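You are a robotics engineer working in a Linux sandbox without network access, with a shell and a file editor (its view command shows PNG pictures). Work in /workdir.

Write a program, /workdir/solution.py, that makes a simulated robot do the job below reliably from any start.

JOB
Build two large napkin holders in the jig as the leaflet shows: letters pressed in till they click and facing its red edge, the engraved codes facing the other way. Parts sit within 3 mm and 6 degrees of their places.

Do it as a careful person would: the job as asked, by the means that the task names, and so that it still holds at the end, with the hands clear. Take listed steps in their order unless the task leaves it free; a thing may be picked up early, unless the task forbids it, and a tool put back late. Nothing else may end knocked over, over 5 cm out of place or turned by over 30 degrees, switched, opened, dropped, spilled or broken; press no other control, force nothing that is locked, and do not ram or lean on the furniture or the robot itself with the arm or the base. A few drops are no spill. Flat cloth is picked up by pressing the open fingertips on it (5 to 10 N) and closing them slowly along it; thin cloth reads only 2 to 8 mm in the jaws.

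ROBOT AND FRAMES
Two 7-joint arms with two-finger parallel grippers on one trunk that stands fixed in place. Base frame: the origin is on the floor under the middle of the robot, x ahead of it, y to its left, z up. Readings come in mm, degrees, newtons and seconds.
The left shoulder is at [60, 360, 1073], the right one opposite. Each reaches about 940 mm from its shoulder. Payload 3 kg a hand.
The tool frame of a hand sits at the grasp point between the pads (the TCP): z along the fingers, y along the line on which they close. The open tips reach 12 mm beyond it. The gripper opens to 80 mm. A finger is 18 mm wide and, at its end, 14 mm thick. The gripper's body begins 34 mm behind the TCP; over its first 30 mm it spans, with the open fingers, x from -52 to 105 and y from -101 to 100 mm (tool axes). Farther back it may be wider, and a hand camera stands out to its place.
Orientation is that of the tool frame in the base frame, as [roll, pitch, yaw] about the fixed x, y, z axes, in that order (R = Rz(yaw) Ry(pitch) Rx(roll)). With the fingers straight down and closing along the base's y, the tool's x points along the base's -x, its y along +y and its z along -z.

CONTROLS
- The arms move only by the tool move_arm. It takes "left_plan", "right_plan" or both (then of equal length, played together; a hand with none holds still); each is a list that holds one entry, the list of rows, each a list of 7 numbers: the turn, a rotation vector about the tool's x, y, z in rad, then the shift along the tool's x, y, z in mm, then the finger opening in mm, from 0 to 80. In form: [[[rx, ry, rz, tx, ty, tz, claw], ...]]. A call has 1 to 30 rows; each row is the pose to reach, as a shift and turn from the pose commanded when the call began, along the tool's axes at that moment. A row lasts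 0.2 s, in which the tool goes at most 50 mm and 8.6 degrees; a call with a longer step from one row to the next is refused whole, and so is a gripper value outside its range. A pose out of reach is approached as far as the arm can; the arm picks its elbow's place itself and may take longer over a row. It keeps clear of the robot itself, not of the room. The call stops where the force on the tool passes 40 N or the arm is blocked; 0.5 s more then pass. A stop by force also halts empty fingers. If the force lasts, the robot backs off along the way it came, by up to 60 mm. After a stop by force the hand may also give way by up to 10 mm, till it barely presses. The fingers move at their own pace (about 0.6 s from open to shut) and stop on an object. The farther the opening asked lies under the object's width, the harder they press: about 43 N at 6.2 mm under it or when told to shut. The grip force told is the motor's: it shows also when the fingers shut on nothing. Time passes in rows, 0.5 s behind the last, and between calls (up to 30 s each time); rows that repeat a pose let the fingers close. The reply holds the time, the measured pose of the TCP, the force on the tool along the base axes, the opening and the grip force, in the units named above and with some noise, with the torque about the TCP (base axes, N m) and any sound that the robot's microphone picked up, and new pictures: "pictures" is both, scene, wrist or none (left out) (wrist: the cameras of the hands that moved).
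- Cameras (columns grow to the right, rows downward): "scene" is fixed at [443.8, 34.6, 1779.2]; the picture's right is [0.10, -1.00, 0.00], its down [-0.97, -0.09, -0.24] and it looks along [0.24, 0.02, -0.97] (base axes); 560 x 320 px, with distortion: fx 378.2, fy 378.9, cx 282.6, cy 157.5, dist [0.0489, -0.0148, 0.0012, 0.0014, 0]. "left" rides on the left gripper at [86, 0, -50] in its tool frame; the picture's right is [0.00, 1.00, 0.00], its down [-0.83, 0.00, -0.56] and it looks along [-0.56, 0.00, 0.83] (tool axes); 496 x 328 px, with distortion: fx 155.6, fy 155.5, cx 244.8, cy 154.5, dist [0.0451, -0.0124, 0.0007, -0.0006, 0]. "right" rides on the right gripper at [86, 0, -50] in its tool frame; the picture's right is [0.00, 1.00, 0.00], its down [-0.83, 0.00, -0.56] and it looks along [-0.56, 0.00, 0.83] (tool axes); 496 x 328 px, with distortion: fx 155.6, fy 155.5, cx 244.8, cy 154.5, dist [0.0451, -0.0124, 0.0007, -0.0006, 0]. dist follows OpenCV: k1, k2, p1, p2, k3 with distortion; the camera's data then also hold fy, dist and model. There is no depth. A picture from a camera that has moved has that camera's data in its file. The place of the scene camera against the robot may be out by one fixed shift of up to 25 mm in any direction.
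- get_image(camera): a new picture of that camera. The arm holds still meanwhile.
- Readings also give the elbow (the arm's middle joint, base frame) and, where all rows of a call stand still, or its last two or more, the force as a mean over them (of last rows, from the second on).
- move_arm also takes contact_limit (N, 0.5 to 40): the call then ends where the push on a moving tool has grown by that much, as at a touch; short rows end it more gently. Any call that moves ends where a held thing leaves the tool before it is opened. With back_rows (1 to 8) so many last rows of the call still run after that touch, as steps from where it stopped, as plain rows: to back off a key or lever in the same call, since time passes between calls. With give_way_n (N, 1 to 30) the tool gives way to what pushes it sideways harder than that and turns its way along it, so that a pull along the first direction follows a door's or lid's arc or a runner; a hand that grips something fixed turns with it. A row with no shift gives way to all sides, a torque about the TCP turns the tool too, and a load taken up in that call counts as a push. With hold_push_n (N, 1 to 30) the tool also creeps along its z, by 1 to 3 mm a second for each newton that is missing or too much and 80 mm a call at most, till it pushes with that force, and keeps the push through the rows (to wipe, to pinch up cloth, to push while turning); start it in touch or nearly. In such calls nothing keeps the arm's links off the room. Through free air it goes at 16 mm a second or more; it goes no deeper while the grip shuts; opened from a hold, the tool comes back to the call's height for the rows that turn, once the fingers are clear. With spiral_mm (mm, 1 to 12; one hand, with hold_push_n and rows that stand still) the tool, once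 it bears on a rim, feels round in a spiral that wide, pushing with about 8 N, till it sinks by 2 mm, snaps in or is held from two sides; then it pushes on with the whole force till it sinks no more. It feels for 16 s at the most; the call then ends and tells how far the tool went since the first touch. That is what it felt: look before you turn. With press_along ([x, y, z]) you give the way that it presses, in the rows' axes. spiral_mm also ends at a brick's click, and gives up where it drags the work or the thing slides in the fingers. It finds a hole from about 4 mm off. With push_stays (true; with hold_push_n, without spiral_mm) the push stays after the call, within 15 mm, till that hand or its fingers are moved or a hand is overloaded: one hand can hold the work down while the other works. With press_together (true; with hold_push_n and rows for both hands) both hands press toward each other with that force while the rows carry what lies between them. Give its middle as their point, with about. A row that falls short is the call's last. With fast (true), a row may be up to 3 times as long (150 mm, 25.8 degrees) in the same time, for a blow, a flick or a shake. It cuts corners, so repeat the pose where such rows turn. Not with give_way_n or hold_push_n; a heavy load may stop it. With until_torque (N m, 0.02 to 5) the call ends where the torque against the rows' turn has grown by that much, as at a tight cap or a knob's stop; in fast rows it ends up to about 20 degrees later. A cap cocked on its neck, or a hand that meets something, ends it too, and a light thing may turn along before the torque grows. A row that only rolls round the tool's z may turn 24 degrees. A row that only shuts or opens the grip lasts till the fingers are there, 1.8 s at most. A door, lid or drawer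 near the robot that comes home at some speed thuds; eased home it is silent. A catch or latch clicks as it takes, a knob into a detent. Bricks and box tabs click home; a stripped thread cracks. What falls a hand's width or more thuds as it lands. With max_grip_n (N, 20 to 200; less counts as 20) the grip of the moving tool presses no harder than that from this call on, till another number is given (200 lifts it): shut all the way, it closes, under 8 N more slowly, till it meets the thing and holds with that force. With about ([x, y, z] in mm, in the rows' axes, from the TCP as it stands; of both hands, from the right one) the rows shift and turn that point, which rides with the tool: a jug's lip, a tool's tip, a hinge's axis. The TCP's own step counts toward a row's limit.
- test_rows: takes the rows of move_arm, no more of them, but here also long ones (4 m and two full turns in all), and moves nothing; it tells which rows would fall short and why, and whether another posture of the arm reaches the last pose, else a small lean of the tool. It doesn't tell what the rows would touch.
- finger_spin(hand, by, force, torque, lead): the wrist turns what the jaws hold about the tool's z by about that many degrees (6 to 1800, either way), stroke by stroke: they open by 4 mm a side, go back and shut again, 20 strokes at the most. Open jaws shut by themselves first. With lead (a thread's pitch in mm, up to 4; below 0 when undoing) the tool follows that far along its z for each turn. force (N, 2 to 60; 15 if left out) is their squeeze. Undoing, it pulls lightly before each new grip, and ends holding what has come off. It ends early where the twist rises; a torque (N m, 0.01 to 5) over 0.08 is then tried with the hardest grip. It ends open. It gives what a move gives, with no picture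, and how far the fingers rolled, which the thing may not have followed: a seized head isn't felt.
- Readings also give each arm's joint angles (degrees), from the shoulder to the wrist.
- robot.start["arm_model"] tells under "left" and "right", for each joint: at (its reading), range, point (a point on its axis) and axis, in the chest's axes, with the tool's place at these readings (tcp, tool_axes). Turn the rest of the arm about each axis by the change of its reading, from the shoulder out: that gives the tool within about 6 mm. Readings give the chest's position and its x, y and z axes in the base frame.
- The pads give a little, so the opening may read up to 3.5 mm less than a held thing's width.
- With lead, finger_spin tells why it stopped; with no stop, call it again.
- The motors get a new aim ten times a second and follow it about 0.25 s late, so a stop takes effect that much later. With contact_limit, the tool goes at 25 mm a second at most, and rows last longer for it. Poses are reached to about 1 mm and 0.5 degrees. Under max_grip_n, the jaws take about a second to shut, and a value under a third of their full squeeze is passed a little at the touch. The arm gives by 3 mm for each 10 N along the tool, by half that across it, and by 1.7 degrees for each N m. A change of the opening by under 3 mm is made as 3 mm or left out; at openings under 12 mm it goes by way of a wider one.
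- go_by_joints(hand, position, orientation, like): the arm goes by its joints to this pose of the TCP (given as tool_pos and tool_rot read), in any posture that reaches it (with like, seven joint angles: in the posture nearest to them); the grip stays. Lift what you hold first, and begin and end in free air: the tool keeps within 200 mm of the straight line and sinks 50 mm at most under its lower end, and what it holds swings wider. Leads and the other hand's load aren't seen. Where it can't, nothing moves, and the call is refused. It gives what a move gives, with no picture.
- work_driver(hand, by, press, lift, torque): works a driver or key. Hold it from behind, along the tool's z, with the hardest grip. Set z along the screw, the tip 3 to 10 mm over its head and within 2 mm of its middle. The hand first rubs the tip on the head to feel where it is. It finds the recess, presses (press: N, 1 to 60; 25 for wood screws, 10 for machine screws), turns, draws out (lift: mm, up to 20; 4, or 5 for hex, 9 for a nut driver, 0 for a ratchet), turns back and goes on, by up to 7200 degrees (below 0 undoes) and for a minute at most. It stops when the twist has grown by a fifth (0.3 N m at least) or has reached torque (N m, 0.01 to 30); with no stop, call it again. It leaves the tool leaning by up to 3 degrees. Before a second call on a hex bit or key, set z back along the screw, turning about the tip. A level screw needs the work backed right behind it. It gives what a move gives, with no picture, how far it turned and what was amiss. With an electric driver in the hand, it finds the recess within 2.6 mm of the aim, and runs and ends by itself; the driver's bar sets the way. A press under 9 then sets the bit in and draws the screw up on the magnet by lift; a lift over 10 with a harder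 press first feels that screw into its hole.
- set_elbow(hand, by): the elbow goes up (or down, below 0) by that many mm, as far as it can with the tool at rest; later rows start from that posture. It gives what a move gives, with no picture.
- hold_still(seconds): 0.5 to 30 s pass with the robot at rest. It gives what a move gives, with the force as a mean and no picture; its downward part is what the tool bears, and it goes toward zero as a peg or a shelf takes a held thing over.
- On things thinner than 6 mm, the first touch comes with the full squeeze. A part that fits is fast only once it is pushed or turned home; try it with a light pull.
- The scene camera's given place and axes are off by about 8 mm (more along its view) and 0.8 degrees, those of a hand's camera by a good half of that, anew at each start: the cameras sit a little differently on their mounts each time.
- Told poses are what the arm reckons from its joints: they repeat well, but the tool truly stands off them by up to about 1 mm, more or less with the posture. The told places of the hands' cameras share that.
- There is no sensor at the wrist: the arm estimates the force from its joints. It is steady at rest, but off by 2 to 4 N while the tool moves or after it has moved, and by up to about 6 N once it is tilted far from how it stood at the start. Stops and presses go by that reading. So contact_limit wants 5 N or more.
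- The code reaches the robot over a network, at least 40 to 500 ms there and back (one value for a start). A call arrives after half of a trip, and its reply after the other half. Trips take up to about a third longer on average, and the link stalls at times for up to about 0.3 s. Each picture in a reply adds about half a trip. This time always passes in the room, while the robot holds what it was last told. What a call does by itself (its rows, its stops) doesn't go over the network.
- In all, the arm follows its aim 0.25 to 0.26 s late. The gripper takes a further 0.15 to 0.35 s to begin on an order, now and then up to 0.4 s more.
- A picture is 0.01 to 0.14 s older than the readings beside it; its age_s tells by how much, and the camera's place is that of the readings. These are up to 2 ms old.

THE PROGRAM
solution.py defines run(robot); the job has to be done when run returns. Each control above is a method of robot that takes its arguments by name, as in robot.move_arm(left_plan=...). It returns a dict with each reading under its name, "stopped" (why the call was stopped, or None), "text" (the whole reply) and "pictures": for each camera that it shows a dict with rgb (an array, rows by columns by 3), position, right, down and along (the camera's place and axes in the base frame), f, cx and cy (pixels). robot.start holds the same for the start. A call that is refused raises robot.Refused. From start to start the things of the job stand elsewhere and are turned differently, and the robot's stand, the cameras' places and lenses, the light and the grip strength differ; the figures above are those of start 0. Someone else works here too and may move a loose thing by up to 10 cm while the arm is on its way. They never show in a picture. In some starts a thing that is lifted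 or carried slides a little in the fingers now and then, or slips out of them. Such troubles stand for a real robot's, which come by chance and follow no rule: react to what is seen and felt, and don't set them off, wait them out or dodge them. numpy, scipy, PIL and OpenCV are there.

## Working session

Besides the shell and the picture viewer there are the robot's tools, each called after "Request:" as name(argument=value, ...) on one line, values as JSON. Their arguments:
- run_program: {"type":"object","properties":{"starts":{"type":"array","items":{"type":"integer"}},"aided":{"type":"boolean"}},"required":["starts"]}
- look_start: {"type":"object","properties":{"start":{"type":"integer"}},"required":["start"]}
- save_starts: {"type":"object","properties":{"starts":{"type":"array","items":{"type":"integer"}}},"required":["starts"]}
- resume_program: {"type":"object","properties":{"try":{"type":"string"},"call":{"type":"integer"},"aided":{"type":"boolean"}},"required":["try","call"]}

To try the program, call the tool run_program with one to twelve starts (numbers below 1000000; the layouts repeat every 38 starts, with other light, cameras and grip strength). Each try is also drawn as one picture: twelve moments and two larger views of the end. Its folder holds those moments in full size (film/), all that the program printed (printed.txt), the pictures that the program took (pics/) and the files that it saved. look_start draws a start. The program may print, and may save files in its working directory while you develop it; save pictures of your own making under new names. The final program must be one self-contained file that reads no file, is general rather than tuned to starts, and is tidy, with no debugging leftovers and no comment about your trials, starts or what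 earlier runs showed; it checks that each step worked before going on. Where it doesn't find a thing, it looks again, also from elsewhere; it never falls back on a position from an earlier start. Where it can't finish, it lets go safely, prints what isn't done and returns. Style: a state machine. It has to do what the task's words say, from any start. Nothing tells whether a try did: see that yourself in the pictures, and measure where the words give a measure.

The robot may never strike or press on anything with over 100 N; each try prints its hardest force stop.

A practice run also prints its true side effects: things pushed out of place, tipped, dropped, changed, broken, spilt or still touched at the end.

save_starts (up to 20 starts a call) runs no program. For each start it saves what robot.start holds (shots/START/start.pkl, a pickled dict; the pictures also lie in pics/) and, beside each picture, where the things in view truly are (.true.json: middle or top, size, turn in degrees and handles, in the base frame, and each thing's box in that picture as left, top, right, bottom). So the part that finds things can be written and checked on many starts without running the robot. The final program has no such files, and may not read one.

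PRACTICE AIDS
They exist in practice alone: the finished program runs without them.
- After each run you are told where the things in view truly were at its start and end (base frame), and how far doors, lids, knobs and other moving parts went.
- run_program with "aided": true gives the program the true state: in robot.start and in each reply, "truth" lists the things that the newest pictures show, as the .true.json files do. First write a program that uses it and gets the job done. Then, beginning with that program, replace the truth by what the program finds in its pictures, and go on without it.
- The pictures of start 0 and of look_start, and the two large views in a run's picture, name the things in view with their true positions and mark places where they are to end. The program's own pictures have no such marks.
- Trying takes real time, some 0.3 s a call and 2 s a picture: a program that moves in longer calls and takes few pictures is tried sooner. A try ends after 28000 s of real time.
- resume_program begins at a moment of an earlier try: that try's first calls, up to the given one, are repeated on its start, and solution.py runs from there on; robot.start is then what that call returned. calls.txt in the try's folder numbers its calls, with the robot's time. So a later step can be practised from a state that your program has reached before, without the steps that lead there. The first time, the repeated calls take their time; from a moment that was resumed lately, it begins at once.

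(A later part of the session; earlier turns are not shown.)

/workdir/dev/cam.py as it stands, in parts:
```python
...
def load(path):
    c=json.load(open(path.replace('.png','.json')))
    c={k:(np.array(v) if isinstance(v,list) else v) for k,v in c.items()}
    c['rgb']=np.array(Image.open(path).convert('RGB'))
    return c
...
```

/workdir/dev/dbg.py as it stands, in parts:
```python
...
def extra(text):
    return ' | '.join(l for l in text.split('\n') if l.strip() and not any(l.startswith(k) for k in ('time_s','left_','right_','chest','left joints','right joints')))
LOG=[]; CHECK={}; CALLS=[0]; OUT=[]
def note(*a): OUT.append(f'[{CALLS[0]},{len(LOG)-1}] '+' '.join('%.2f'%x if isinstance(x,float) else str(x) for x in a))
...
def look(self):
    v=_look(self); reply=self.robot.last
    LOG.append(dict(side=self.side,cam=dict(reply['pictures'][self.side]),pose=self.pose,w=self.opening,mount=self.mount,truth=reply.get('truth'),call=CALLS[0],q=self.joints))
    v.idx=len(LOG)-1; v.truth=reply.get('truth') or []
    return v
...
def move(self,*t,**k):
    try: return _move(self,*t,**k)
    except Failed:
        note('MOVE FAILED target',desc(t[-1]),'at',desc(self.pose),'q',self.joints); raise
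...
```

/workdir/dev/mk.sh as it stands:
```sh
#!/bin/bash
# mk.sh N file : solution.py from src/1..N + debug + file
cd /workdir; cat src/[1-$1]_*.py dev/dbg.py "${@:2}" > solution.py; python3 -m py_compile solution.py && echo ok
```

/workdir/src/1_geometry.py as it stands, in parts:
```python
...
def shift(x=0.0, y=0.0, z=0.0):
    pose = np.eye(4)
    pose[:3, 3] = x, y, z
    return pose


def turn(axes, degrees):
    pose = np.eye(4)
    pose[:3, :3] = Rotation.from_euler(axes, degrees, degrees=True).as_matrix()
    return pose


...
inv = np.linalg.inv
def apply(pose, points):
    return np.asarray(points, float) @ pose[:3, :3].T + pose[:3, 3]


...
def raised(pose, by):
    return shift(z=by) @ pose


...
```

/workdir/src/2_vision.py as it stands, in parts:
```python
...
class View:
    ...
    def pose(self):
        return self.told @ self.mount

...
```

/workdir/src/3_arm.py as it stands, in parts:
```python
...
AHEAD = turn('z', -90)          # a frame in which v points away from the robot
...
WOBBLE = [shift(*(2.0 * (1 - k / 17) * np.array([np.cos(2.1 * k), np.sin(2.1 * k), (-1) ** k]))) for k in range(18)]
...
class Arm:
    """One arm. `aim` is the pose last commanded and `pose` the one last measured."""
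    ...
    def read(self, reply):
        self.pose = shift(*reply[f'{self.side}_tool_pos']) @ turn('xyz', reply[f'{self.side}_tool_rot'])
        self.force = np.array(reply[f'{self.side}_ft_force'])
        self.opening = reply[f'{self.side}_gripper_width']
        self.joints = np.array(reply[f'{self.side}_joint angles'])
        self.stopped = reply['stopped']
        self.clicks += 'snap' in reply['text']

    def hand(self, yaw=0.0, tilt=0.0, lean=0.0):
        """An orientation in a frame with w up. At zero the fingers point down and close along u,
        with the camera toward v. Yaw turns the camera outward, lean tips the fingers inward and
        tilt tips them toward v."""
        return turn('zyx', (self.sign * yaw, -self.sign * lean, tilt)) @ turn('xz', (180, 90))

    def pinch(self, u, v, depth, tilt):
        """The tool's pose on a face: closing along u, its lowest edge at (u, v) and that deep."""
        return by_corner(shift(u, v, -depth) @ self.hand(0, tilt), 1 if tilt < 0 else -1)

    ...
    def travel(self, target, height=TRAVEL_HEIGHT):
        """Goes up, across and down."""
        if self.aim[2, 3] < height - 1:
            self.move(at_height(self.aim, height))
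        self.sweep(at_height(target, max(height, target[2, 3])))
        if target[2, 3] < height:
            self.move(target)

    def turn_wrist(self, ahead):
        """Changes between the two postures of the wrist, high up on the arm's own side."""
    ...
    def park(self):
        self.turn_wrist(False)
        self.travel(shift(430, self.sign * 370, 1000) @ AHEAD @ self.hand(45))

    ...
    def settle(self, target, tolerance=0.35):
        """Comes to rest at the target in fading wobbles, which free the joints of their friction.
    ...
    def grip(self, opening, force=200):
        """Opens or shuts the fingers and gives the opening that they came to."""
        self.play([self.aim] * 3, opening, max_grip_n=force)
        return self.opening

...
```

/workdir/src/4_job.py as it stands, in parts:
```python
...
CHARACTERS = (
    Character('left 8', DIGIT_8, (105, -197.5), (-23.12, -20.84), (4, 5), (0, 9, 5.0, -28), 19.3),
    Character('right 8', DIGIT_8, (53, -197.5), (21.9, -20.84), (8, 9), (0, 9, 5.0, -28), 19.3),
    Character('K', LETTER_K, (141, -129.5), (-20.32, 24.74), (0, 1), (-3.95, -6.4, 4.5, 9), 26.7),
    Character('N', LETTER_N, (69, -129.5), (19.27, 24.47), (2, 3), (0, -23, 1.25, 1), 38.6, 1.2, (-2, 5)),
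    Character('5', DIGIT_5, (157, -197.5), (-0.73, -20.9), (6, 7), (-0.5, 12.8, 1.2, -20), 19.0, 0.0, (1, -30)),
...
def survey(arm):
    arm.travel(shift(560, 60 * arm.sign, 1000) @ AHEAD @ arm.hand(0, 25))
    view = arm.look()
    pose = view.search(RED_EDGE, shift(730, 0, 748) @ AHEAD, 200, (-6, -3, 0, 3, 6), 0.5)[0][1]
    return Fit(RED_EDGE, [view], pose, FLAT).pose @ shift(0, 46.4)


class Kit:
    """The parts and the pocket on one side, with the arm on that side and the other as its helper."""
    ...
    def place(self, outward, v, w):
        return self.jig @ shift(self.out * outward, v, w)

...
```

```bash
cd /workdir; for s in 11 5 36 17 1 2; do echo "#### $s"; grep -v -E "mount|pocket|touch" runs/040_start$s/notes.txt | cut -d' ' -f2- | cut -c1-150; done
```

```text
#### 11
letter n 200 gripped t 27.70 [  0.19   0.31   5.9  -90.     0.    37.1 ]
  slid move5 t 15.80 [-2.6 -0.9 -0.   0.   0.   0. ]
  back after 33.00
letter k 20 gripped t 83.50 [ -2.75   2.99   7.19 -87.     0.    28.1 ]
  LOST 27.70 1.70 [675.6  45.8 762.5] [ -2.68   3.79   7.48 -87.     0.    27.7 ]
  LOST 30.80 6.20 [676.3  47.5 864.3] [-68.49  37.31 109.25 -90.     0.    30.8 ]
letter n 20 gripped t 106.70 [ -2.09  -0.3    6.6  -91.     0.    37.8 ]
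  ! move_arm left hand out of reach, approached as far as the arm can: row 4 (row 4: the arm is stretched; short by 6.0 mm and 8.0 degrees)
  LOST 37.80 6.10 [675.  -25.6 840.7] [ -2.58  -0.58   6.36 -91.    25.    37.8 ]
  LOST 37.10 22.70 [609.3  61.  766.2] [ -1.4   -1.1   11.18 -89.     0.    37.1 ]
#### 5
letter n 200 gripped t 24.80 [ -0.1  -0.7   6.2 -90.    0.   37.3]
  slid move3 t 8.40 [-4.6   0.51 -0.2   0.    1.   -0.1 ]
  back after 24.40
letter k 20 gripped t 61.00 [ -1.74   3.68   7.   -86.     0.    28.  ]
  ! move_arm stops so far: 1, the hardest at 40 N | stopped in row 2 (left hand): the force on the tool passed its limit at 40 N (the readings are fro
  LOST 27.20 1.40 [575.7 245.4 764.3] [ -1.8    3.37   9.29 -86.     0.    27.2 ]
  ! move_arm stops so far: 1, the hardest at 40 N
  ! move_arm stops so far: 1, the hardest at 40 N
  ! move_arm stops so far: 1, the hardest at 40 N
  ! move_arm stops so far: 1, the hardest at 40 N
  ! move_arm stops so far: 1, the hardest at 40 N
  ! move_arm stops so far: 1, the hardest at 40 N
  ! move_arm stops so far: 1, the hardest at 40 N
  ! move_arm stops so far: 1, the hardest at 40 N
  ! move_arm stops so far: 1, the hardest at 40 N
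digit eight 20 gripped t 87.90 [  0.51  -0.7    7.   -90.     0.    20.2 ]
  ! move_arm stops so far: 1, the hardest at 40 N
  slid lift15 t 1.70 [ 1.3   0.05  2.6  -1.    1.   -1.2 ]
  ! move_arm stops so far: 1, the hardest at 40 N
  ! move_arm stops so far: 1, the hardest at 40 N
  ! move_arm stops so far: 1, the hardest at 40 N
  ! move_arm stops so far: 1, the hardest at 40 N
  ! move_arm stops so far: 1, the hardest at 40 N
  ! move_arm stops so far: 1, the hardest at 40 N
  ! move_arm stops so far: 1, the hardest at 40 N
  ! move_arm stops so far: 1, the hardest at 40 N
  ! move_arm stops so far: 1, the hardest at 40 N
  ! move_arm stops so far: 1, the hardest at 40 N
  ! move_arm stops so far: 1, the hardest at 40 N
  ! move_arm stops so far: 1, the hardest at 40 N
  ! move_arm stops so far: 1, the hardest at 40 N
  ! move_arm stops so far: 1, the hardest at 40 N
  ! move_arm stops so far: 1, the hardest at 40 N
  back after 24.50
  ! move_arm stops so far: 1, the hardest at 40 N
  ! move_arm stops so far: 1, the hardest at 40 N
  ! move_arm stops so far: 1, the hardest at 40 N
  ! move_arm stops so far: 1, the hardest at 40 N
  ! move_arm stops so far: 1, the hardest at 40 N
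  ! move_arm stops so far: 1, the hardest at 40 N
  ! move_arm stops so far: 1, the hardest at 40 N
letter n 20 gripped t 128.70 [ -5.9   -0.14   4.4  -91.     5.    37.7 ]
  ! move_arm stops so far: 1, the hardest at 40 N
  ! move_arm stops so far: 1, the hardest at 40 N
  ! move_arm stops so far: 1, the hardest at 40 N
  ! move_arm stops so far: 1, the hardest at 40 N
  ! move_arm stops so far: 1, the hardest at 40 N
  ! move_arm stops so far: 1, the hardest at 40 N
  ! move_arm stops so far: 1, the hardest at 40 N
  ! move_arm stops so far: 1, the hardest at 40 N
  ! move_arm stops so far: 1, the hardest at 40 N
  ! move_arm stops so far: 1, the hardest at 40 N
  ! move_arm stops so far: 1, the hardest at 40 N
  ! move_arm stops so far: 1, the hardest at 40 N
  ! move_arm stops so far: 1, the hardest at 40 N
  ! move_arm stops so far: 1, the hardest at 40 N
  ! move_arm stops so far: 1, the hardest at 40 N
  ! move_arm stops so far: 1, the hardest at 40 N
  back after 28.00
  ! move_arm stops so far: 1, the hardest at 40 N
  ! move_arm stops so far: 1, the hardest at 40 N
  ! move_arm stops so far: 1, the hardest at 40 N
  ! move_arm stops so far: 1, the hardest at 40 N
  ! move_arm stops so far: 1, the hardest at 40 N
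  ! move_arm stops so far: 1, the hardest at 40 N
  ! move_arm stops so far: 1, the hardest at 40 N
  ! move_arm stops so far: 1, the hardest at 40 N
  ! move_arm stops so far: 1, the hardest at 40 N
digit five 200 gripped t 181.60 [  0.15   1.28   6.8  -90.     0.    25.6 ]
  ! move_arm stops so far: 2, the hardest at 46 N | stopped in row 2 (left hand): the force on the tool passed its limit at 46 N (the readings are fro
  LOST 25.60 1.30 [508.  263.3 761.9] [  0.03   1.29   6.9  -90.     0.    25.6 ]
#### 36
letter n 200 gripped t 31.10 [ -0.38  -0.71   5.8  -90.     0.    37.2 ]
  back after 27.60
letter k 20 gripped t 71.10 [ -3.13   3.55   7.11 -87.     0.    27.8 ]
  LOST 27.60 1.50 [576.1  95.6 762.2] [ -3.14   3.57   7.2  -87.     0.    27.6 ]
  LOST 31.20 5.50 [575.8  96.  864.6] [-68.05  35.69 109.54 -90.     0.    31.2 ]
letter n 20 gripped t 97.30 [ -0.29  -0.1    6.4  -90.     0.    37.6 ]
  back after 29.40
digit five 200 gripped t 148.00 [ -0.17   0.9    6.8  -90.     0.    25.6 ]
  ! move_arm stops so far: 1, the hardest at 46 N | stopped in row 2 (left hand): the force on the tool passed its limit at 46 N (the readings are fro
  LOST 25.40 1.50 [508.2 112.9 761.9] [ -0.17   0.91   6.9  -90.     0.    25.4 ]
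#### 17
letter n 200 gripped t 24.90 [  0.1    0.82   6.2  -90.     1.    37.3 ]
  back after 21.90
letter k 20 gripped t 62.70 [ -0.85   3.79   6.7  -88.     0.    27.8 ]
  ! move_arm stops so far: 1, the hardest at 40 N | stopped in row 2 (left hand): the force on the tool passed its limit at 40 N (the readings are fro
  LOST 27.20 1.20 [725.5 196.6 762.2] [ -0.63   3.6    6.19 -87.     0.    27.2 ]
  ! move_arm stops so far: 1, the hardest at 40 N
  ! move_arm stops so far: 1, the hardest at 40 N
  ! move_arm stops so far: 1, the hardest at 40 N
  ! move_arm stops so far: 1, the hardest at 40 N
  ! move_arm stops so far: 1, the hardest at 40 N
  ! move_arm stops so far: 1, the hardest at 40 N
  ! move_arm stops so far: 1, the hardest at 40 N
  ! move_arm stops so far: 1, the hardest at 40 N
digit eight 20 gripped t 83.70 [  0.43   0.38   7.1  -90.     0.    20.3 ]
  ! move_arm stops so far: 2, the hardest at 40 N | stopped in row 2 (left hand): the force on the tool passed its limit at 40 N (the readings are fro
  LOST 19.20 1.20 [655.9 160.5 767.3] [  2.19   0.48  10.28 -89.     1.    19.2 ]
  ! move_arm stops so far: 2, the hardest at 40 N
  ! move_arm stops so far: 2, the hardest at 40 N
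  ! move_arm stops so far: 2, the hardest at 40 N
  ! move_arm stops so far: 2, the hardest at 40 N
  ! move_arm stops so far: 2, the hardest at 40 N
  ! move_arm stops so far: 2, the hardest at 40 N
  ! move_arm stops so far: 2, the hardest at 40 N
  ! move_arm stops so far: 2, the hardest at 40 N
  ! move_arm stops so far: 2, the hardest at 40 N
letter n 20 gripped t 109.30 [ -0.3    0.99   6.4  -90.     0.    37.7 ]
  ! move_arm stops so far: 2, the hardest at 40 N
  ! move_arm stops so far: 2, the hardest at 40 N
  ! move_arm left hand out of reach, approached as far as the arm can: row 4 (row 4: the arm is stretched; short by 3.0 mm and 4.0 degrees) | stops so
  LOST 37.70 3.80 [724.9 123.8 841.7] [  0.59   0.78   7.28 -90.    28.    37.7 ]
  ! move_arm stops so far: 2, the hardest at 40 N
  ! move_arm stops so far: 2, the hardest at 40 N
  ! move_arm stops so far: 2, the hardest at 40 N
  ! move_arm stops so far: 2, the hardest at 40 N
  ! move_arm stops so far: 2, the hardest at 40 N
  ! move_arm stops so far: 2, the hardest at 40 N
  LOST 37.20 17.90 [659.4 211.8 766.1] [ -3.48  -0.19  11.08 -90.     0.    37.2 ]
#### 1
letter n 200 gripped t 24.60 [ -0.    -0.08   6.6  -90.     0.    37.4 ]
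  back after 23.50
letter k 20 gripped t 60.40 [ -0.84   3.19   6.9  -87.     0.    27.8 ]
  ! move_arm stops so far: 1, the hardest at 40 N | stopped in row 2 (left hand): the force on the tool passed its limit at 40 N (the readings are fro
  LOST 27.20 1.50 [625.5 145.9 763.1] [ -0.63   2.89   7.09 -87.     0.    27.2 ]
  ! move_arm stops so far: 1, the hardest at 40 N
  ! move_arm stops so far: 1, the hardest at 40 N
  ! move_arm stops so far: 1, the hardest at 40 N
  ! move_arm stops so far: 1, the hardest at 40 N
  ! move_arm stops so far: 1, the hardest at 40 N
  ! move_arm stops so far: 1, the hardest at 40 N
  ! move_arm stops so far: 1, the hardest at 40 N
  ! move_arm stops so far: 1, the hardest at 40 N
  ! move_arm stops so far: 1, the hardest at 40 N
digit eight 20 gripped t 87.40 [  0.14  -0.01   7.3  -90.     0.    20.2 ]
  ! move_arm stops so far: 2, the hardest at 40 N | stopped in row 2 (left hand): the force on the tool passed its limit at 40 N (the readings are fro
  LOST 20.00 1.20 [557.8 110.  762.7] [  0.22  -0.01   6.7  -90.     0.    20.  ]
  ! move_arm stops so far: 2, the hardest at 40 N
  ! move_arm stops so far: 2, the hardest at 40 N
  ! move_arm stops so far: 2, the hardest at 40 N
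  ! move_arm stops so far: 2, the hardest at 40 N
  ! move_arm stops so far: 2, the hardest at 40 N
  ! move_arm stops so far: 2, the hardest at 40 N
  ! move_arm stops so far: 2, the hardest at 40 N
letter n 20 gripped t 104.90 [  0.32  -0.41   6.   -90.     1.    37.7 ]
  ! move_arm stops so far: 2, the hardest at 40 N
  ! move_arm stops so far: 2, the hardest at 40 N
  ! move_arm stops so far: 2, the hardest at 40 N
  ! move_arm left hand out of reach, approached as far as the arm can: row 2 (row 2: the arm is stretched; short by 23.0 mm and 0.0 degrees) | stops s
  LOST 37.70 5.70 [661.9  73.7 852.5] [ -0.1   -0.25   5.96 -91.    39.    37.7 ]
  ! move_arm stops so far: 2, the hardest at 40 N
  ! move_arm stops so far: 2, the hardest at 40 N
  ! move_arm stops so far: 2, the hardest at 40 N
  ! move_arm stops so far: 2, the hardest at 40 N
  ! move_arm stops so far: 2, the hardest at 40 N
  LOST 37.10 19.60 [559.3 161.2 765.9] [ -1.33  -0.86  10.89 -90.     0.    37.1 ]
#### 2
letter n 200 gripped t 34.90 [ -0.21   0.01   6.6  -90.     0.    37.4 ]
  back after 38.10
letter k 20 gripped t 88.60 [ -2.86   3.99   7.28 -88.     0.    27.9 ]
  LOST 27.80 2.20 [625.8  96.  762.4] [ -2.86   4.01   7.37 -88.     0.    27.8 ]
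  LOST 30.90 7.40 [625.6  96.9 865.2] [-67.66  36.78 110.2  -90.     0.    30.9 ]
letter n 20 gripped t 114.50 [ -0.1  -0.2   6.4 -90.    1.   37.6]
  ! move_arm left hand out of reach, approached as far as the arm can: row 1 (row 1: the arm is stretched; short by 14.0 mm and 0.0 degrees)
  LOST 37.60 9.60 [642.1  24.2 851.5] [  0.39   0.23   6.85 -89.    40.    37.6 ]
  LOST 37.20 26.30 [559.  111.3 766.7] [ -1.08   0.24  11.69 -90.     1.    37.2 ]
```

```bash
cd /workdir && python3 - <<'E'
p='/workdir/dev/dbg.py'; s=open(p).read()
s=s.replace("""for k in ('time_s',""","""for k in ('stops so far','time_s',""")
open(p,'w').write(s)
E
ls -t v | head -40; ls runs/003_start4/pics | head -30
```

```text
a.png
b.png
m3.png
m2.png
m1.png
m0.png
000_left.json
000_left.png
000_right.json
000_right.png
000_scene.json
000_scene.png
```

```bash
cd /workdir && cat > dev/x4.py <<'E'
def main(robot):
    arms=L,R=Arm(robot,'left'),Arm(robot,'right')
    for a in arms: a.park(); a.grip(80)
    jig=survey(L)
    t=[t for t in robot.last['truth'] if 'leaflet' in t['name']]; note(t)
    L.turn_wrist(True); L.grip(80)
    c=np.array(t[0]['centre'])
    for dy in (140,0,-140):
        for z in (900,800):
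            L.move(shift(c[0]-170,c[1]+dy,z)@AHEAD@L.hand(0,88)); L.look()
E
dev/mk.sh 5 dev/x4.py; python3 - <<'E'
import json
for s in (36,19,23,9,33,5):
    for c in ('scene','left','right'):
        import glob
        for f in glob.glob(f'/workdir/shots/{s}/**/*{c}*.true.json',recursive=True):
            d=json.load(open(f)); d=d if isinstance(d,list) else d.get('things',d)
            print(s,c,[t for t in d if 'leaflet' in t['name']][:1])
E
```

```text
ok
36 scene []
36 left []
36 right []
19 scene []
19 left []
19 right []
23 scene []
23 left []
23 right []
9 scene []
9 left []
9 right []
33 scene []
33 left []
33 right []
5 scene []
5 left []
5 right []
```

```bash
cd /workdir && python3 - <<'E'
exec(open('dev/lib.py').read())
import os
best=[]
for d in sorted(glob.glob('runs/*')):
    fs=sorted(glob.glob(d+'/pics/*.json'))
    for f in fs:
        if 'true' in f or 'scene' in f: continue
        j=json.load(open(f))
        a=j.get('along'); p=j.get('position')
        if a and a[0]>0.8: best.append((p[0],f,p,a))
best.sort(reverse=True)
for b in best[:14]: print(b[1:])
E
```

```text
('runs/004_start33/pics/015_left.json', [783.8, 77.2, 930.7], [0.8105, -0.0002, -0.5857])
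('runs/004_start33/pics/017_left.json', [783.5, 75.4, 930.3], [0.8111, -0.0008, -0.585])
('runs/004_start33/pics/008_left.json', [783.0, 84.3, 1000.0], [0.8161, 0.0011, -0.578])
('runs/004_start33/pics/010_left.json', [782.1, 82.4, 1000.2], [0.8162, 0.001, -0.5778])
('runs/004_start33/pics/013_left.json', [780.5, 128.2, 930.7], [0.8105, -0.0015, -0.5857])
('runs/004_start33/pics/006_left.json', [780.4, 128.7, 999.8], [0.8164, 0.0002, -0.5775])
('runs/004_start33/pics/003_left.json', [699.6, 29.3, 1051.3], [0.8116, 0.0019, -0.5842])
('runs/029_start36/pics/415_left.json', [617.0, 33.2, 916.3], [0.8338, -0.022, -0.5515])
('runs/029_start36/pics/337_left.json', [615.8, 75.6, 916.0], [0.8497, -0.0169, -0.5271])
('runs/029_start36/pics/413_left.json', [615.2, 33.5, 916.0], [0.8337, -0.0221, -0.5519])
('runs/029_start36/pics/335_left.json', [615.1, 75.6, 915.6], [0.8508, -0.0159, -0.5252])
('runs/029_start36/pics/411_left.json', [614.0, 33.4, 916.2], [0.8337, -0.0221, -0.5518])
('runs/029_start36/pics/333_left.json', [613.6, 75.7, 915.8], [0.8513, -0.0154, -0.5245])
('runs/030_start36/pics/524_left.json', [612.4, 32.9, 901.9], [0.8266, -0.0228, -0.5623])
```

```bash
cd /workdir && python3 - <<'E'
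from PIL import Image
ims=[Image.open(f'runs/004_start33/pics/{n}_left.png').convert('RGB') for n in ('003','008','017')]
W=Image.new('RGB',(1984,1312))
W.paste(ims[0].resize((992,656),Image.LANCZOS),(0,0)); W.paste(ims[1].resize((992,656),Image.LANCZOS),(992,0)); W.paste(ims[2].resize((992,656),Image.LANCZOS),(0,656))
W.paste(Image.open('runs/035_start36/film.png').crop((40,620,640,980)).resize((992,595)),(992,656))
W.save('v/a.png')
E
```

```text
(no output)
```

View /workdir/v/a.png

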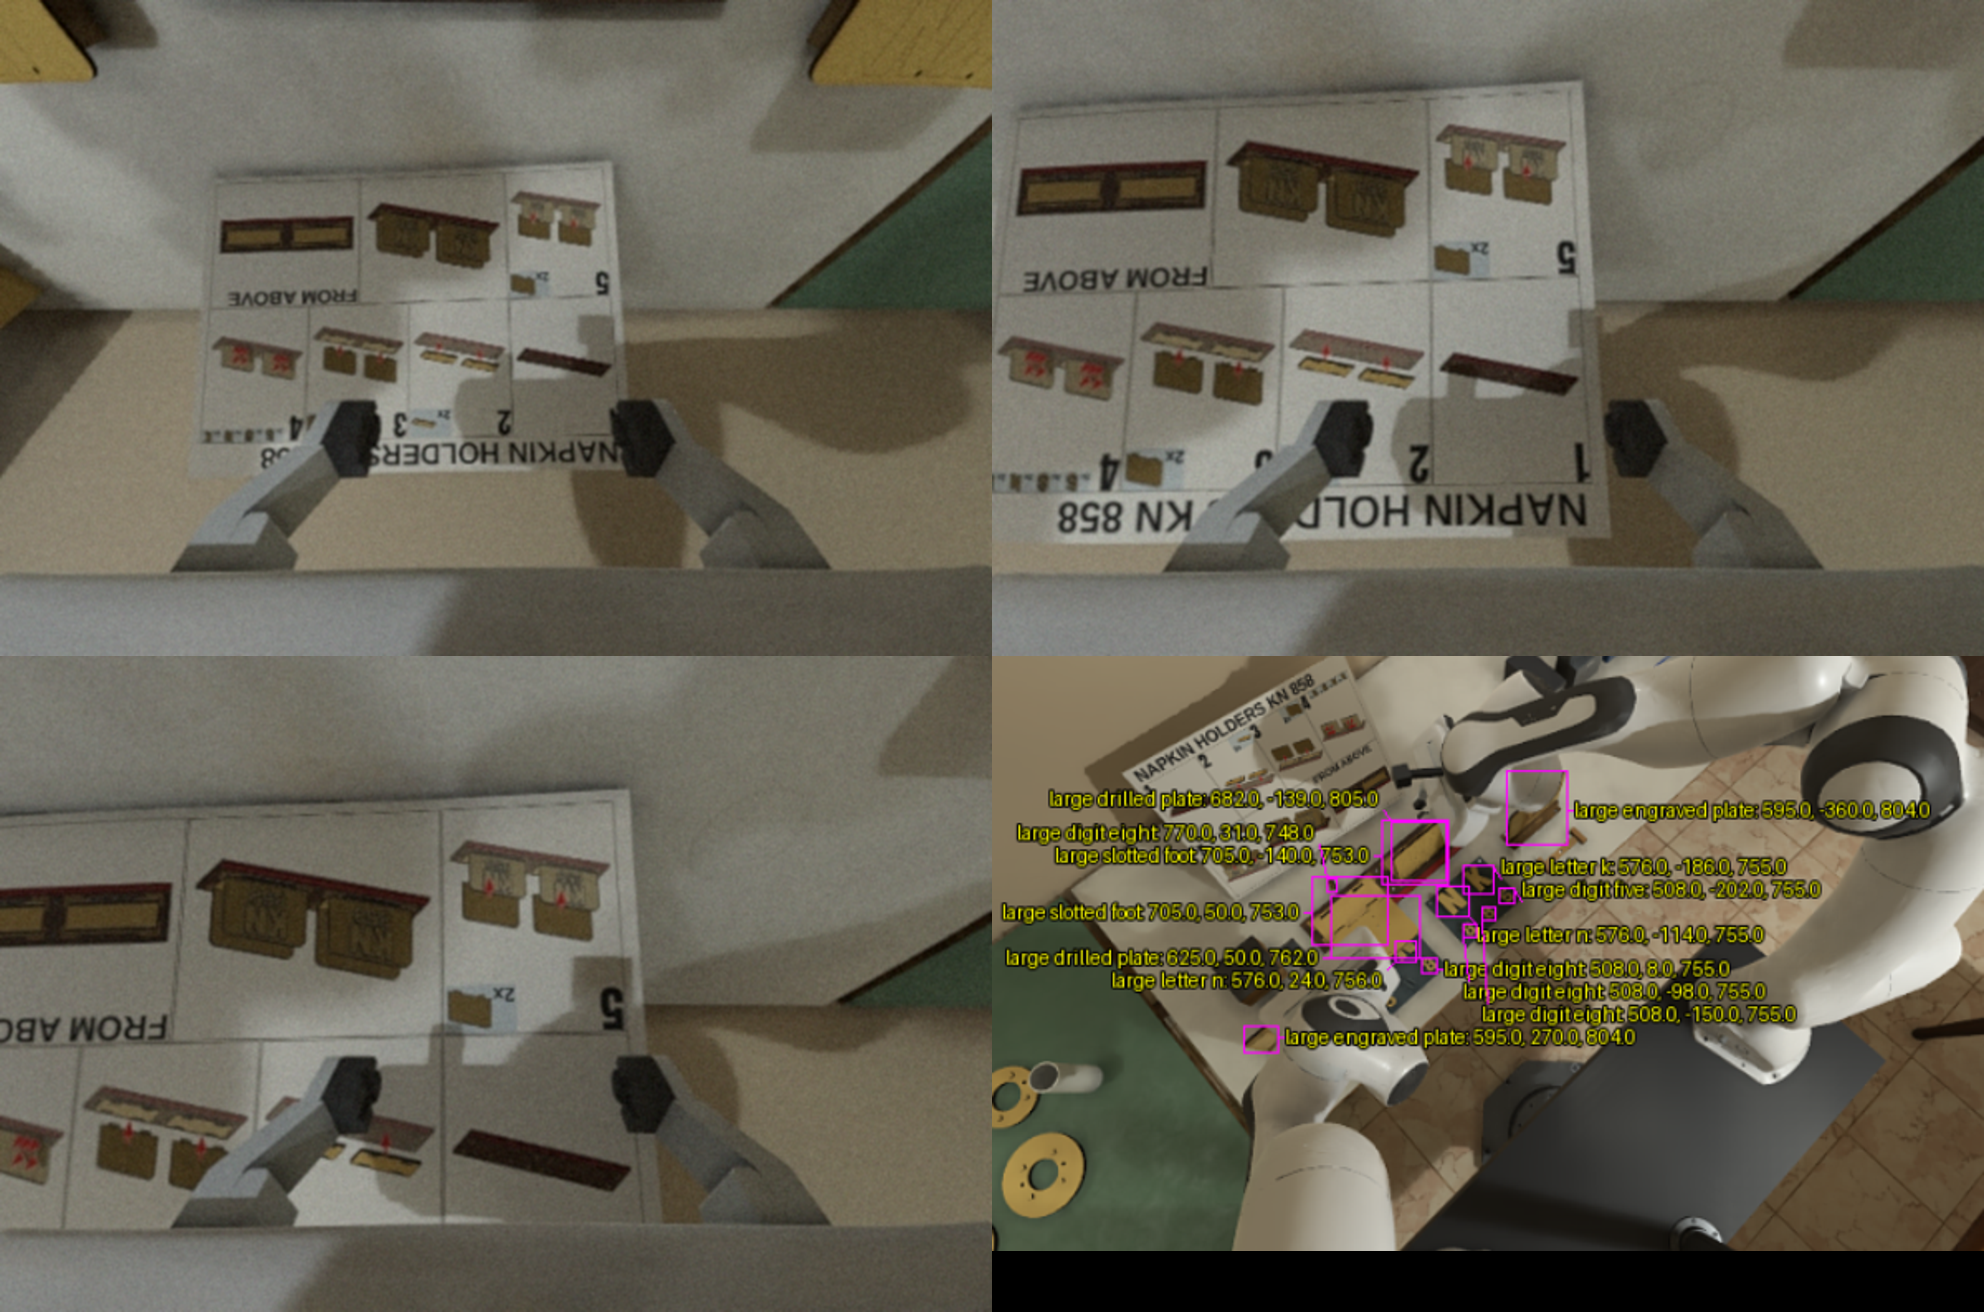

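```bash
cd /workdir && cat > dev/x3.py <<'E'
def near(v,p,name='letter n'):
    return min([t for t in v.truth if name in t['name']],key=lambda t:np.linalg.norm(np.array(t['centre'])-p),default=None)
def inhand(a):
    t=near(a.look(),a.pose[:3,3])
    return np.r_[apply(inv(a.pose),t['centre']),t['yaw'],t['tilt'],a.opening] if t else np.zeros(6)
def main(robot):
    arms=L,R=Arm(robot,'left'),Arm(robot,'right')
    for a in arms: a.park(); a.grip(80)
    jig=survey(L); c=CHARACTERS[3]; start={(t['name'],*t['centre']) for t in robot.last['truth']}
    for a,b in ((L,R),(R,L)):
        k=Kit(a,b,jig); p=k.place(*c.tray,12); a.travel(raised(p,120)@a.hand(0))
        t=near(a.look(),p[:3,3]); place=shift(*t['centre'][:2],760.2)@AHEAD@turn('z',t['yaw']+90)
        g=place@a.pinch(0,-9,10,0); total=0
        try:
          for cyc in range(4):
            a.grip(c.width+12); a.travel(raised(g,15),0); a.settle(g,0.5); a.grip(0,(200,20)[cyc%2]); x0=inhand(a); xs=x0; t0=robot.t; tag='lift'
            def check(name):
                nonlocal x0
                x=inhand(a)
                if np.linalg.norm((x-x0)[:3])>1.9: note(a.side,cyc,'slid',name,'t %.0f'%(robot.t-t0),(x-x0)[:3].round(1),'tilt',x[4],'yaw',x[3],x[5]); x0=x
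            up=raised(g,90); tilted=raised(g,130)@shift(40)@turn('y',35)
            for tag,poses,step in [('lift15',[raised(g,15)],45),('lift90',[up],45),('x-',[shift(-80)@up],45),('x+',[up],45),('still',None,0),('in',[shift(0,-a.sign*100)@up],45),('out',[up],45),
                              ('wobble',[up@w for w in WOBBLE]*2,45),('slow',[shift(-60)@up,up],3),('tilt',[tilted],45),('tin',[shift(0,-a.sign*100)@tilted],45),('tout',[tilted],45),('untilt',[up],45),('down',[raised(g,20)],45)]:
                if poses: a.move(*poses,step=step)
                else: a.read(robot.hold_still(seconds=7))
                check(tag)
            a.move(g@shift(*-(x0-xs)[:3]*(1,0,1))@shift(0,0,-0.5),step=10); a.grip(c.width+12); a.move(raised(g,30)); total+=robot.t-t0
        except Failed as e:
            OUT.pop(); note(a.side,cyc,'LOST',tag,'t %.0f'%(robot.t-t0),a.opening,inhand(a))
        note(a.side,'held for %.0f'%total); a.park()
E
dev/mk.sh 5 dev/x3.py
```

```text
ok
```

Request:
run_program(starts=[11,5,36,17,7,12,20,27], aided=true)

```text
start 11: the program ran to its end; ended at 582 s after 330 calls; force stops 0; side effects: none; picture: runs/041_start11/film.png
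truly, at the start (base frame, mm): large slotted foot middle [605.0, 220.0, 758.0], turned -90.0 degrees; large engraved plate middle [695.0, 220.0, 804.0], turned -90.0 degrees; large drilled plate middle [828.0, 220.0, 797.0], turned -90.0 degrees; large slotted foot middle [605.0, -410.0, 758.0], turned -90.0 degrees; large engraved plate middle [695.0, -410.0, 804.0], turned -90.0 degrees; large drilled plate middle [828.0, -410.0, 797.0], turned -90.0 degrees; large letter k middle [676.0, 46.0, 755.0], turned -90.0 degrees; large letter n middle [676.0, -26.0, 755.0], turned -90.0 degrees; large digit eight middle [608.0, 10.0, 755.0], turned -90.0 degrees; large digit five middle [608.0, 62.0, 755.0], turned -90.0 degrees; large digit eight middle [608.0, -42.0, 755.0], turned -90.0 degrees; large letter k middle [676.0, -236.0, 755.0], turned -90.0 degrees; large letter n middle [676.0, -164.0, 755.0], turned -90.0 degrees; large digit eight middle [608.0, -148.0, 755.0], turned -90.0 degrees; large digit five middle [608.0, -252.0, 755.0], turned -90.0 degrees; large digit eight middle [608.0, -200.0, 755.0], turned -90.0 degrees
truly, at the end (base frame, mm): large slotted foot middle [605.0, 220.0, 758.0], turned -90.0 degrees; large engraved plate middle [695.0, 220.0, 804.0], turned -90.0 degrees; large drilled plate middle [828.0, 220.0, 797.0], turned -90.0 degrees; large slotted foot middle [605.0, -410.0, 758.0], turned -90.0 degrees; large engraved plate middle [695.0, -410.0, 804.0], turned -90.0 degrees; large drilled plate middle [828.0, -410.0, 797.0], turned -90.0 degrees; large letter k middle [676.0, 46.0, 755.0], turned -90.0 degrees; large letter n middle [677.0, -26.0, 755.0], turned -90.0 degrees; large digit eight middle [608.0, 10.0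, 755.0], turned -90.0 degrees; large digit five middle [608.0, 62.0, 755.0], turned -90.0 degrees; large digit eight middle [608.0, -42.0, 755.0], turned -90.0 degrees; large letter k middle [676.0, -236.0, 755.0], turned -90.0 degrees; large letter n middle [676.0, -164.0, 755.0], turned -90.0 degrees; large digit eight middle [608.0, -148.0, 755.0], turned -90.0 degrees; large digit five middle [608.0, -252.0, 755.0], turned -90.0 degrees; large digit eight middle [608.0, -200.0, 755.0], turned -90.0 degrees
ALL DONE

start 5: the program ran to its end; ended at 520 s after 335 calls; force stops 0; side effects: none; picture: runs/041_start5/film.png
truly, at the start (base frame, mm): large slotted foot middle [505.0, 420.0, 758.0], turned -90.0 degrees; large engraved plate middle [595.0, 420.0, 804.0], turned -90.0 degrees; large drilled plate middle [728.0, 420.0, 797.0], turned -90.0 degrees; large slotted foot middle [505.0, -210.0, 758.0], turned -90.0 degrees; large engraved plate middle [595.0, -210.0, 804.0], turned -90.0 degrees; large drilled plate middle [727.0, -210.0, 797.0], turned -90.0 degrees; large letter k middle [576.0, 246.0, 755.0], turned -90.0 degrees; large letter n middle [576.0, 174.0, 755.0], turned -90.0 degrees; large digit eight middle [508.0, 210.0, 755.0], turned -90.0 degrees; large digit five middle [508.0, 262.0, 755.0], turned -90.0 degrees; large digit eight middle [508.0, 158.0, 755.0], turned -90.0 degrees; large letter k middle [576.0, -36.0, 755.0], turned -90.0 degrees; large letter n middle [576.0, 36.0, 755.0], turned -90.0 degrees; large digit eight middle [508.0, 52.0, 755.0], turned -90.0 degrees; large digit five middle [508.0, -52.0, 755.0], turned -90.0 degrees; large digit eight middle [508.0, 0.0, 755.0], turned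 -90.0 degrees
truly, at the end (base frame, mm): large slotted foot middle [505.0, 420.0, 758.0], turned -90.0 degrees; large engraved plate middle [595.0, 420.0, 804.0], turned -90.0 degrees; large drilled plate middle [728.0, 420.0, 797.0], turned -90.0 degrees; large slotted foot middle [505.0, -210.0, 758.0], turned -90.0 degrees; large engraved plate middle [595.0, -210.0, 804.0], turned -90.0 degrees; large drilled plate middle [727.0, -210.0, 797.0], turned -90.0 degrees; large letter k middle [576.0, 246.0, 755.0], turned -90.0 degrees; large letter n middle [576.0, 174.0, 755.0], turned -90.0 degrees; large digit eight middle [508.0, 210.0, 755.0], turned -90.0 degrees; large digit five middle [508.0, 262.0, 755.0], turned -90.0 degrees; large digit eight middle [508.0, 158.0, 755.0], turned -90.0 degrees; large letter k middle [576.0, -36.0, 755.0], turned -90.0 degrees; large letter n middle [577.0, 36.0, 755.0], turned -90.0 degrees; large digit eight middle [508.0, 52.0, 755.0], turned -90.0 degrees; large digit five middle [508.0, -52.0, 755.0], turned -90.0 degrees; large digit eight middle [508.0, 0.0, 755.0], turned -90.0 degrees
ALL DONE

start 36: the program ran to its end; ended at 548 s after 333 calls; force stops 0; side effects: none; picture: runs/041_start36/film.png
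truly, at the start (base frame, mm): large slotted foot middle [505.0, 270.0, 758.0], turned -90.0 degrees; large engraved plate middle [595.0, 270.0, 804.0], turned -90.0 degrees; large drilled plate middle [728.0, 270.0, 797.0], turned -90.0 degrees; large slotted foot middle [505.0, -360.0, 758.0], turned -90.0 degrees; large engraved plate middle [595.0, -360.0, 804.0], turned -90.0 degrees; large drilled plate middle [728.0, -360.0, 797.0], turned -90.0 degrees; large letter k middle [576.0, 96.0, 755.0], turned -90.0 degrees; large letter n middle [576.0, 24.0, 755.0], turned -90.0 degrees; large digit eight middle [508.0, 60.0, 755.0], turned -90.0 degrees; large digit five middle [508.0, 112.0, 755.0], turned -90.0 degrees; large digit eight middle [508.0, 8.0, 755.0], turned -90.0 degrees; large letter k middle [576.0, -186.0, 755.0], turned -90.0 degrees; large letter n middle [576.0, -114.0, 755.0], turned -90.0 degrees; large digit eight middle [508.0, -98.0, 755.0], turned -90.0 degrees; large digit five middle [508.0, -202.0, 755.0], turned -90.0 degrees; large digit eight middle [508.0, -150.0, 755.0], turned -90.0 degrees
truly, at the end (base frame, mm): large slotted foot middle [505.0, 270.0, 758.0], turned -90.0 degrees; large engraved plate middle [595.0, 270.0, 804.0], turned -90.0 degrees; large drilled plate middle [728.0, 270.0, 797.0], turned -90.0 degrees; large slotted foot middle [505.0, -360.0, 758.0], turned -90.0 degrees; large engraved plate middle [595.0, -360.0, 804.0], turned -90.0 degrees; large drilled plate middle [728.0, -360.0, 797.0], turned -90.0 degrees; large letter k middle [576.0, 96.0, 755.0], turned -90.0 degrees; large letter n middle [577.0, 24.0, 755.0], turned -90.0 degrees; large digit eight middle [508.0, 60.0, 755.0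], turned -90.0 degrees; large digit five middle [508.0, 112.0, 755.0], turned -90.0 degrees; large digit eight middle [508.0, 8.0, 755.0], turned -90.0 degrees; large letter k middle [576.0, -186.0, 755.0], turned -90.0 degrees; large letter n middle [576.0, -115.0, 755.0], turned -90.0 degrees; large digit eight middle [508.0, -98.0, 755.0], turned -90.0 degrees; large digit five middle [508.0, -202.0, 755.0], turned -90.0 degrees; large digit eight middle [508.0, -150.0, 755.0], turned -90.0 degrees
ALL DONE

start 17: the program ran to its end; ended at 473 s after 330 calls; force stops 0; side effects: none; picture: runs/041_start17/film.png
truly, at the start (base frame, mm): large slotted foot middle [655.0, 370.0, 758.0], turned -90.0 degrees; large engraved plate middle [745.0, 370.0, 804.0], turned -90.0 degrees; large drilled plate middle [878.0, 370.0, 797.0], turned -90.0 degrees; large slotted foot middle [655.0, -260.0, 758.0], turned -90.0 degrees; large engraved plate middle [745.0, -260.0, 804.0], turned -90.0 degrees; large drilled plate middle [878.0, -260.0, 797.0], turned -90.0 degrees; large letter k middle [726.0, 196.0, 755.0], turned -90.0 degrees; large letter n middle [726.0, 124.0, 755.0], turned -90.0 degrees; large digit eight middle [658.0, 160.0, 755.0], turned -90.0 degrees; large digit five middle [658.0, 212.0, 755.0], turned -90.0 degrees; large digit eight middle [658.0, 108.0, 755.0], turned -90.0 degrees; large letter k middle [726.0, -86.0, 755.0], turned -90.0 degrees; large letter n middle [726.0, -14.0, 755.0], turned -90.0 degrees; large digit eight middle [658.0, 2.0, 755.0], turned -90.0 degrees; large digit five middle [658.0, -102.0, 755.0], turned -90.0 degrees; large digit eight middle [658.0, -50.0, 755.0], turned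 -90.0 degrees
truly, at the end (base frame, mm): large slotted foot middle [655.0, 370.0, 758.0], turned -90.0 degrees; large engraved plate middle [745.0, 370.0, 804.0], turned -90.0 degrees; large drilled plate middle [878.0, 370.0, 797.0], turned -90.0 degrees; large slotted foot middle [655.0, -260.0, 758.0], turned -90.0 degrees; large engraved plate middle [745.0, -260.0, 804.0], turned -90.0 degrees; large drilled plate middle [878.0, -260.0, 797.0], turned -90.0 degrees; large letter k middle [726.0, 196.0, 755.0], turned -90.0 degrees; large letter n middle [724.0, 124.0, 755.0], turned -90.0 degrees; large digit eight middle [658.0, 160.0, 755.0], turned -90.0 degrees; large digit five middle [658.0, 212.0, 755.0], turned -90.0 degrees; large digit eight middle [658.0, 108.0, 755.0], turned -90.0 degrees; large letter k middle [726.0, -86.0, 755.0], turned -90.0 degrees; large letter n middle [727.0, -14.0, 755.0], turned -90.0 degrees; large digit eight middle [658.0, 2.0, 755.0], turned -90.0 degrees; large digit five middle [658.0, -102.0, 755.0], turned -90.0 degrees; large digit eight middle [658.0, -50.0, 755.0], turned -90.0 degrees
ALL DONE

start 7: the program ran to its end; ended at 530 s after 330 calls; force stops 0; side effects: none; picture: runs/041_start7/film.png
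truly, at the start (base frame, mm): large slotted foot middle [555.0, 420.0, 758.0], turned -90.0 degrees; large engraved plate middle [645.0, 420.0, 804.0], turned -90.0 degrees; large drilled plate middle [778.0, 420.0, 797.0], turned -90.0 degrees; large slotted foot middle [555.0, -210.0, 758.0], turned -90.0 degrees; large engraved plate middle [645.0, -210.0, 804.0], turned -90.0 degrees; large drilled plate middle [777.0, -210.0, 797.0], turned -90.0 degrees; large letter k middle [626.0, 246.0, 755.0], turned -90.0 degrees; large letter n middle [626.0, 174.0, 755.0], turned -90.0 degrees; large digit eight middle [558.0, 210.0, 755.0], turned -90.0 degrees; large digit five middle [558.0, 262.0, 755.0], turned -90.0 degrees; large digit eight middle [558.0, 158.0, 755.0], turned -90.0 degrees; large letter k middle [626.0, -36.0, 755.0], turned -90.0 degrees; large letter n middle [626.0, 36.0, 755.0], turned -90.0 degrees; large digit eight middle [558.0, 52.0, 755.0], turned -90.0 degrees; large digit five middle [558.0, -52.0, 755.0], turned -90.0 degrees; large digit eight middle [558.0, 0.0, 755.0], turned -90.0 degrees
truly, at the end (base frame, mm): large slotted foot middle [555.0, 420.0, 758.0], turned -90.0 degrees; large engraved plate middle [645.0, 420.0, 804.0], turned -90.0 degrees; large drilled plate middle [778.0, 420.0, 797.0], turned -90.0 degrees; large slotted foot middle [555.0, -210.0, 758.0], turned -90.0 degrees; large engraved plate middle [645.0, -210.0, 804.0], turned -90.0 degrees; large drilled plate middle [777.0, -210.0, 797.0], turned -90.0 degrees; large letter k middle [626.0, 246.0, 755.0], turned -90.0 degrees; large letter n middle [627.0, 174.0, 755.0], turned -90.0 degrees; large digit eight middle [558.0, 210.0, 755.0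], turned -90.0 degrees; large digit five middle [558.0, 262.0, 755.0], turned -90.0 degrees; large digit eight middle [558.0, 158.0, 755.0], turned -90.0 degrees; large letter k middle [626.0, -36.0, 755.0], turned -90.0 degrees; large letter n middle [626.0, 36.0, 755.0], turned -90.0 degrees; large digit eight middle [558.0, 52.0, 755.0], turned -90.0 degrees; large digit five middle [558.0, -52.0, 755.0], turned -90.0 degrees; large digit eight middle [558.0, 0.0, 755.0], turned -90.0 degrees
ALL DONE

start 12: the program ran to its end; ended at 481 s after 313 calls; force stops 0; side effects: none; picture: runs/041_start12/film.png
truly, at the start (base frame, mm): large slotted foot middle [605.0, 420.0, 758.0], turned -90.0 degrees; large engraved plate middle [695.0, 420.0, 804.0], turned -90.0 degrees; large drilled plate middle [828.0, 420.0, 797.0], turned -90.0 degrees; large slotted foot middle [605.0, -210.0, 758.0], turned -90.0 degrees; large engraved plate middle [695.0, -210.0, 804.0], turned -90.0 degrees; large drilled plate middle [828.0, -210.0, 797.0], turned -90.0 degrees; large letter k middle [676.0, 246.0, 755.0], turned -90.0 degrees; large letter n middle [676.0, 174.0, 755.0], turned -90.0 degrees; large digit eight middle [608.0, 210.0, 755.0], turned -90.0 degrees; large digit five middle [608.0, 262.0, 755.0], turned -90.0 degrees; large digit eight middle [608.0, 158.0, 755.0], turned -90.0 degrees; large letter k middle [676.0, -36.0, 755.0], turned -90.0 degrees; large letter n middle [676.0, 36.0, 755.0], turned -90.0 degrees; large digit eight middle [608.0, 52.0, 755.0], turned -90.0 degrees; large digit five middle [608.0, -52.0, 755.0], turned -90.0 degrees; large digit eight middle [608.0, 0.0, 755.0], turned -90.0 degrees
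truly, at the end (base frame, mm): large slotted foot middle [605.0, 420.0, 758.0], turned -90.0 degrees; large engraved plate middle [695.0, 420.0, 804.0], turned -90.0 degrees; large drilled plate middle [828.0, 420.0, 797.0], turned -90.0 degrees; large slotted foot middle [605.0, -210.0, 758.0], turned -90.0 degrees; large engraved plate middle [695.0, -210.0, 804.0], turned -90.0 degrees; large drilled plate middle [828.0, -210.0, 797.0], turned -90.0 degrees; large letter k middle [676.0, 246.0, 755.0], turned -90.0 degrees; large letter n middle [676.0, 174.0, 755.0], turned -90.0 degrees; large digit eight middle [608.0, 210.0, 755.0], turned -90.0 degrees; large digit five middle [608.0, 262.0, 755.0], turned -90.0 degrees; large digit eight middle [608.0, 158.0, 755.0], turned -90.0 degrees; large letter k middle [676.0, -36.0, 755.0], turned -90.0 degrees; large letter n middle [664.0, 66.0, 751.0], turned -121.0 degrees; large digit eight middle [608.0, 52.0, 755.0], turned -90.0 degrees; large digit five middle [608.0, -52.0, 755.0], turned -90.0 degrees; large digit eight middle [608.0, 0.0, 755.0], turned -90.0 degrees
ALL DONE

start 20: the program ran to its end; ended at 535 s after 330 calls; force stops 0; side effects: none; picture: runs/041_start20/film.png
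truly, at the start (base frame, mm): large slotted foot middle [605.0, 270.0, 758.0], turned -90.0 degrees; large engraved plate middle [695.0, 270.0, 804.0], turned -90.0 degrees; large drilled plate middle [828.0, 270.0, 797.0], turned -90.0 degrees; large slotted foot middle [605.0, -360.0, 758.0], turned -90.0 degrees; large engraved plate middle [695.0, -360.0, 804.0], turned -90.0 degrees; large drilled plate middle [828.0, -360.0, 797.0], turned -90.0 degrees; large letter k middle [676.0, 96.0, 755.0], turned -90.0 degrees; large letter n middle [676.0, 24.0, 755.0], turned -90.0 degrees; large digit eight middle [608.0, 60.0, 755.0], turned -90.0 degrees; large digit five middle [608.0, 112.0, 755.0], turned -90.0 degrees; large digit eight middle [608.0, 8.0, 755.0], turned -90.0 degrees; large letter k middle [676.0, -186.0, 755.0], turned -90.0 degrees; large letter n middle [676.0, -114.0, 755.0], turned -90.0 degrees; large digit eight middle [608.0, -98.0, 755.0], turned -90.0 degrees; large digit five middle [608.0, -202.0, 755.0], turned -90.0 degrees; large digit eight middle [608.0, -150.0, 755.0], turned -90.0 degrees
truly, at the end (base frame, mm): large slotted foot middle [605.0, 270.0, 758.0], turned -90.0 degrees; large engraved plate middle [695.0, 270.0, 804.0], turned -90.0 degrees; large drilled plate middle [828.0, 270.0, 797.0], turned -90.0 degrees; large slotted foot middle [605.0, -360.0, 758.0], turned -90.0 degrees; large engraved plate middle [695.0, -360.0, 804.0], turned -90.0 degrees; large drilled plate middle [828.0, -360.0, 797.0], turned -90.0 degrees; large letter k middle [676.0, 96.0, 755.0], turned -90.0 degrees; large letter n middle [677.0, 24.0, 755.0], turned -90.0 degrees; large digit eight middle [608.0, 60.0, 755.0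], turned -90.0 degrees; large digit five middle [608.0, 112.0, 755.0], turned -90.0 degrees; large digit eight middle [608.0, 8.0, 755.0], turned -90.0 degrees; large letter k middle [676.0, -186.0, 755.0], turned -90.0 degrees; large letter n middle [677.0, -114.0, 755.0], turned -90.0 degrees; large digit eight middle [608.0, -98.0, 755.0], turned -90.0 degrees; large digit five middle [608.0, -202.0, 755.0], turned -90.0 degrees; large digit eight middle [608.0, -150.0, 755.0], turned -90.0 degrees
ALL DONE

start 27: the program ran to its end; ended at 510 s after 334 calls; force stops 0; side effects: none; picture: runs/041_start27/film.png
truly, at the start (base frame, mm): large slotted foot middle [555.0, 320.0, 758.0], turned -90.0 degrees; large engraved plate middle [645.0, 320.0, 804.0], turned -90.0 degrees; large drilled plate middle [778.0, 320.0, 797.0], turned -90.0 degrees; large slotted foot middle [555.0, -310.0, 758.0], turned -90.0 degrees; large engraved plate middle [645.0, -310.0, 804.0], turned -90.0 degrees; large drilled plate middle [777.0, -310.0, 797.0], turned -90.0 degrees; large letter k middle [626.0, 146.0, 755.0], turned -90.0 degrees; large letter n middle [626.0, 74.0, 755.0], turned -90.0 degrees; large digit eight middle [558.0, 110.0, 755.0], turned -90.0 degrees; large digit five middle [558.0, 162.0, 755.0], turned -90.0 degrees; large digit eight middle [558.0, 58.0, 755.0], turned -90.0 degrees; large letter k middle [626.0, -136.0, 755.0], turned -90.0 degrees; large letter n middle [626.0, -64.0, 755.0], turned -90.0 degrees; large digit eight middle [558.0, -48.0, 755.0], turned -90.0 degrees; large digit five middle [558.0, -152.0, 755.0], turned -90.0 degrees; large digit eight middle [558.0, -100.0, 755.0], turned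 -90.0 degrees
truly, at the end (base frame, mm): large slotted foot middle [555.0, 320.0, 758.0], turned -90.0 degrees; large engraved plate middle [645.0, 320.0, 804.0], turned -90.0 degrees; large drilled plate middle [778.0, 320.0, 797.0], turned -90.0 degrees; large slotted foot middle [555.0, -310.0, 758.0], turned -90.0 degrees; large engraved plate middle [645.0, -310.0, 804.0], turned -90.0 degrees; large drilled plate middle [777.0, -310.0, 797.0], turned -90.0 degrees; large letter k middle [626.0, 146.0, 755.0], turned -90.0 degrees; large letter n middle [627.0, 74.0, 755.0], turned -91.0 degrees; large digit eight middle [558.0, 110.0, 755.0], turned -90.0 degrees; large digit five middle [558.0, 162.0, 755.0], turned -90.0 degrees; large digit eight middle [558.0, 58.0, 755.0], turned -90.0 degrees; large letter k middle [626.0, -136.0, 755.0], turned -90.0 degrees; large letter n middle [626.0, -64.0, 755.0], turned -90.0 degrees; large digit eight middle [558.0, -48.0, 755.0], turned -90.0 degrees; large digit five middle [558.0, -152.0, 755.0], turned -90.0 degrees; large digit eight middle [558.0, -100.0, 755.0], turned -90.0 degrees
ALL DONE
```

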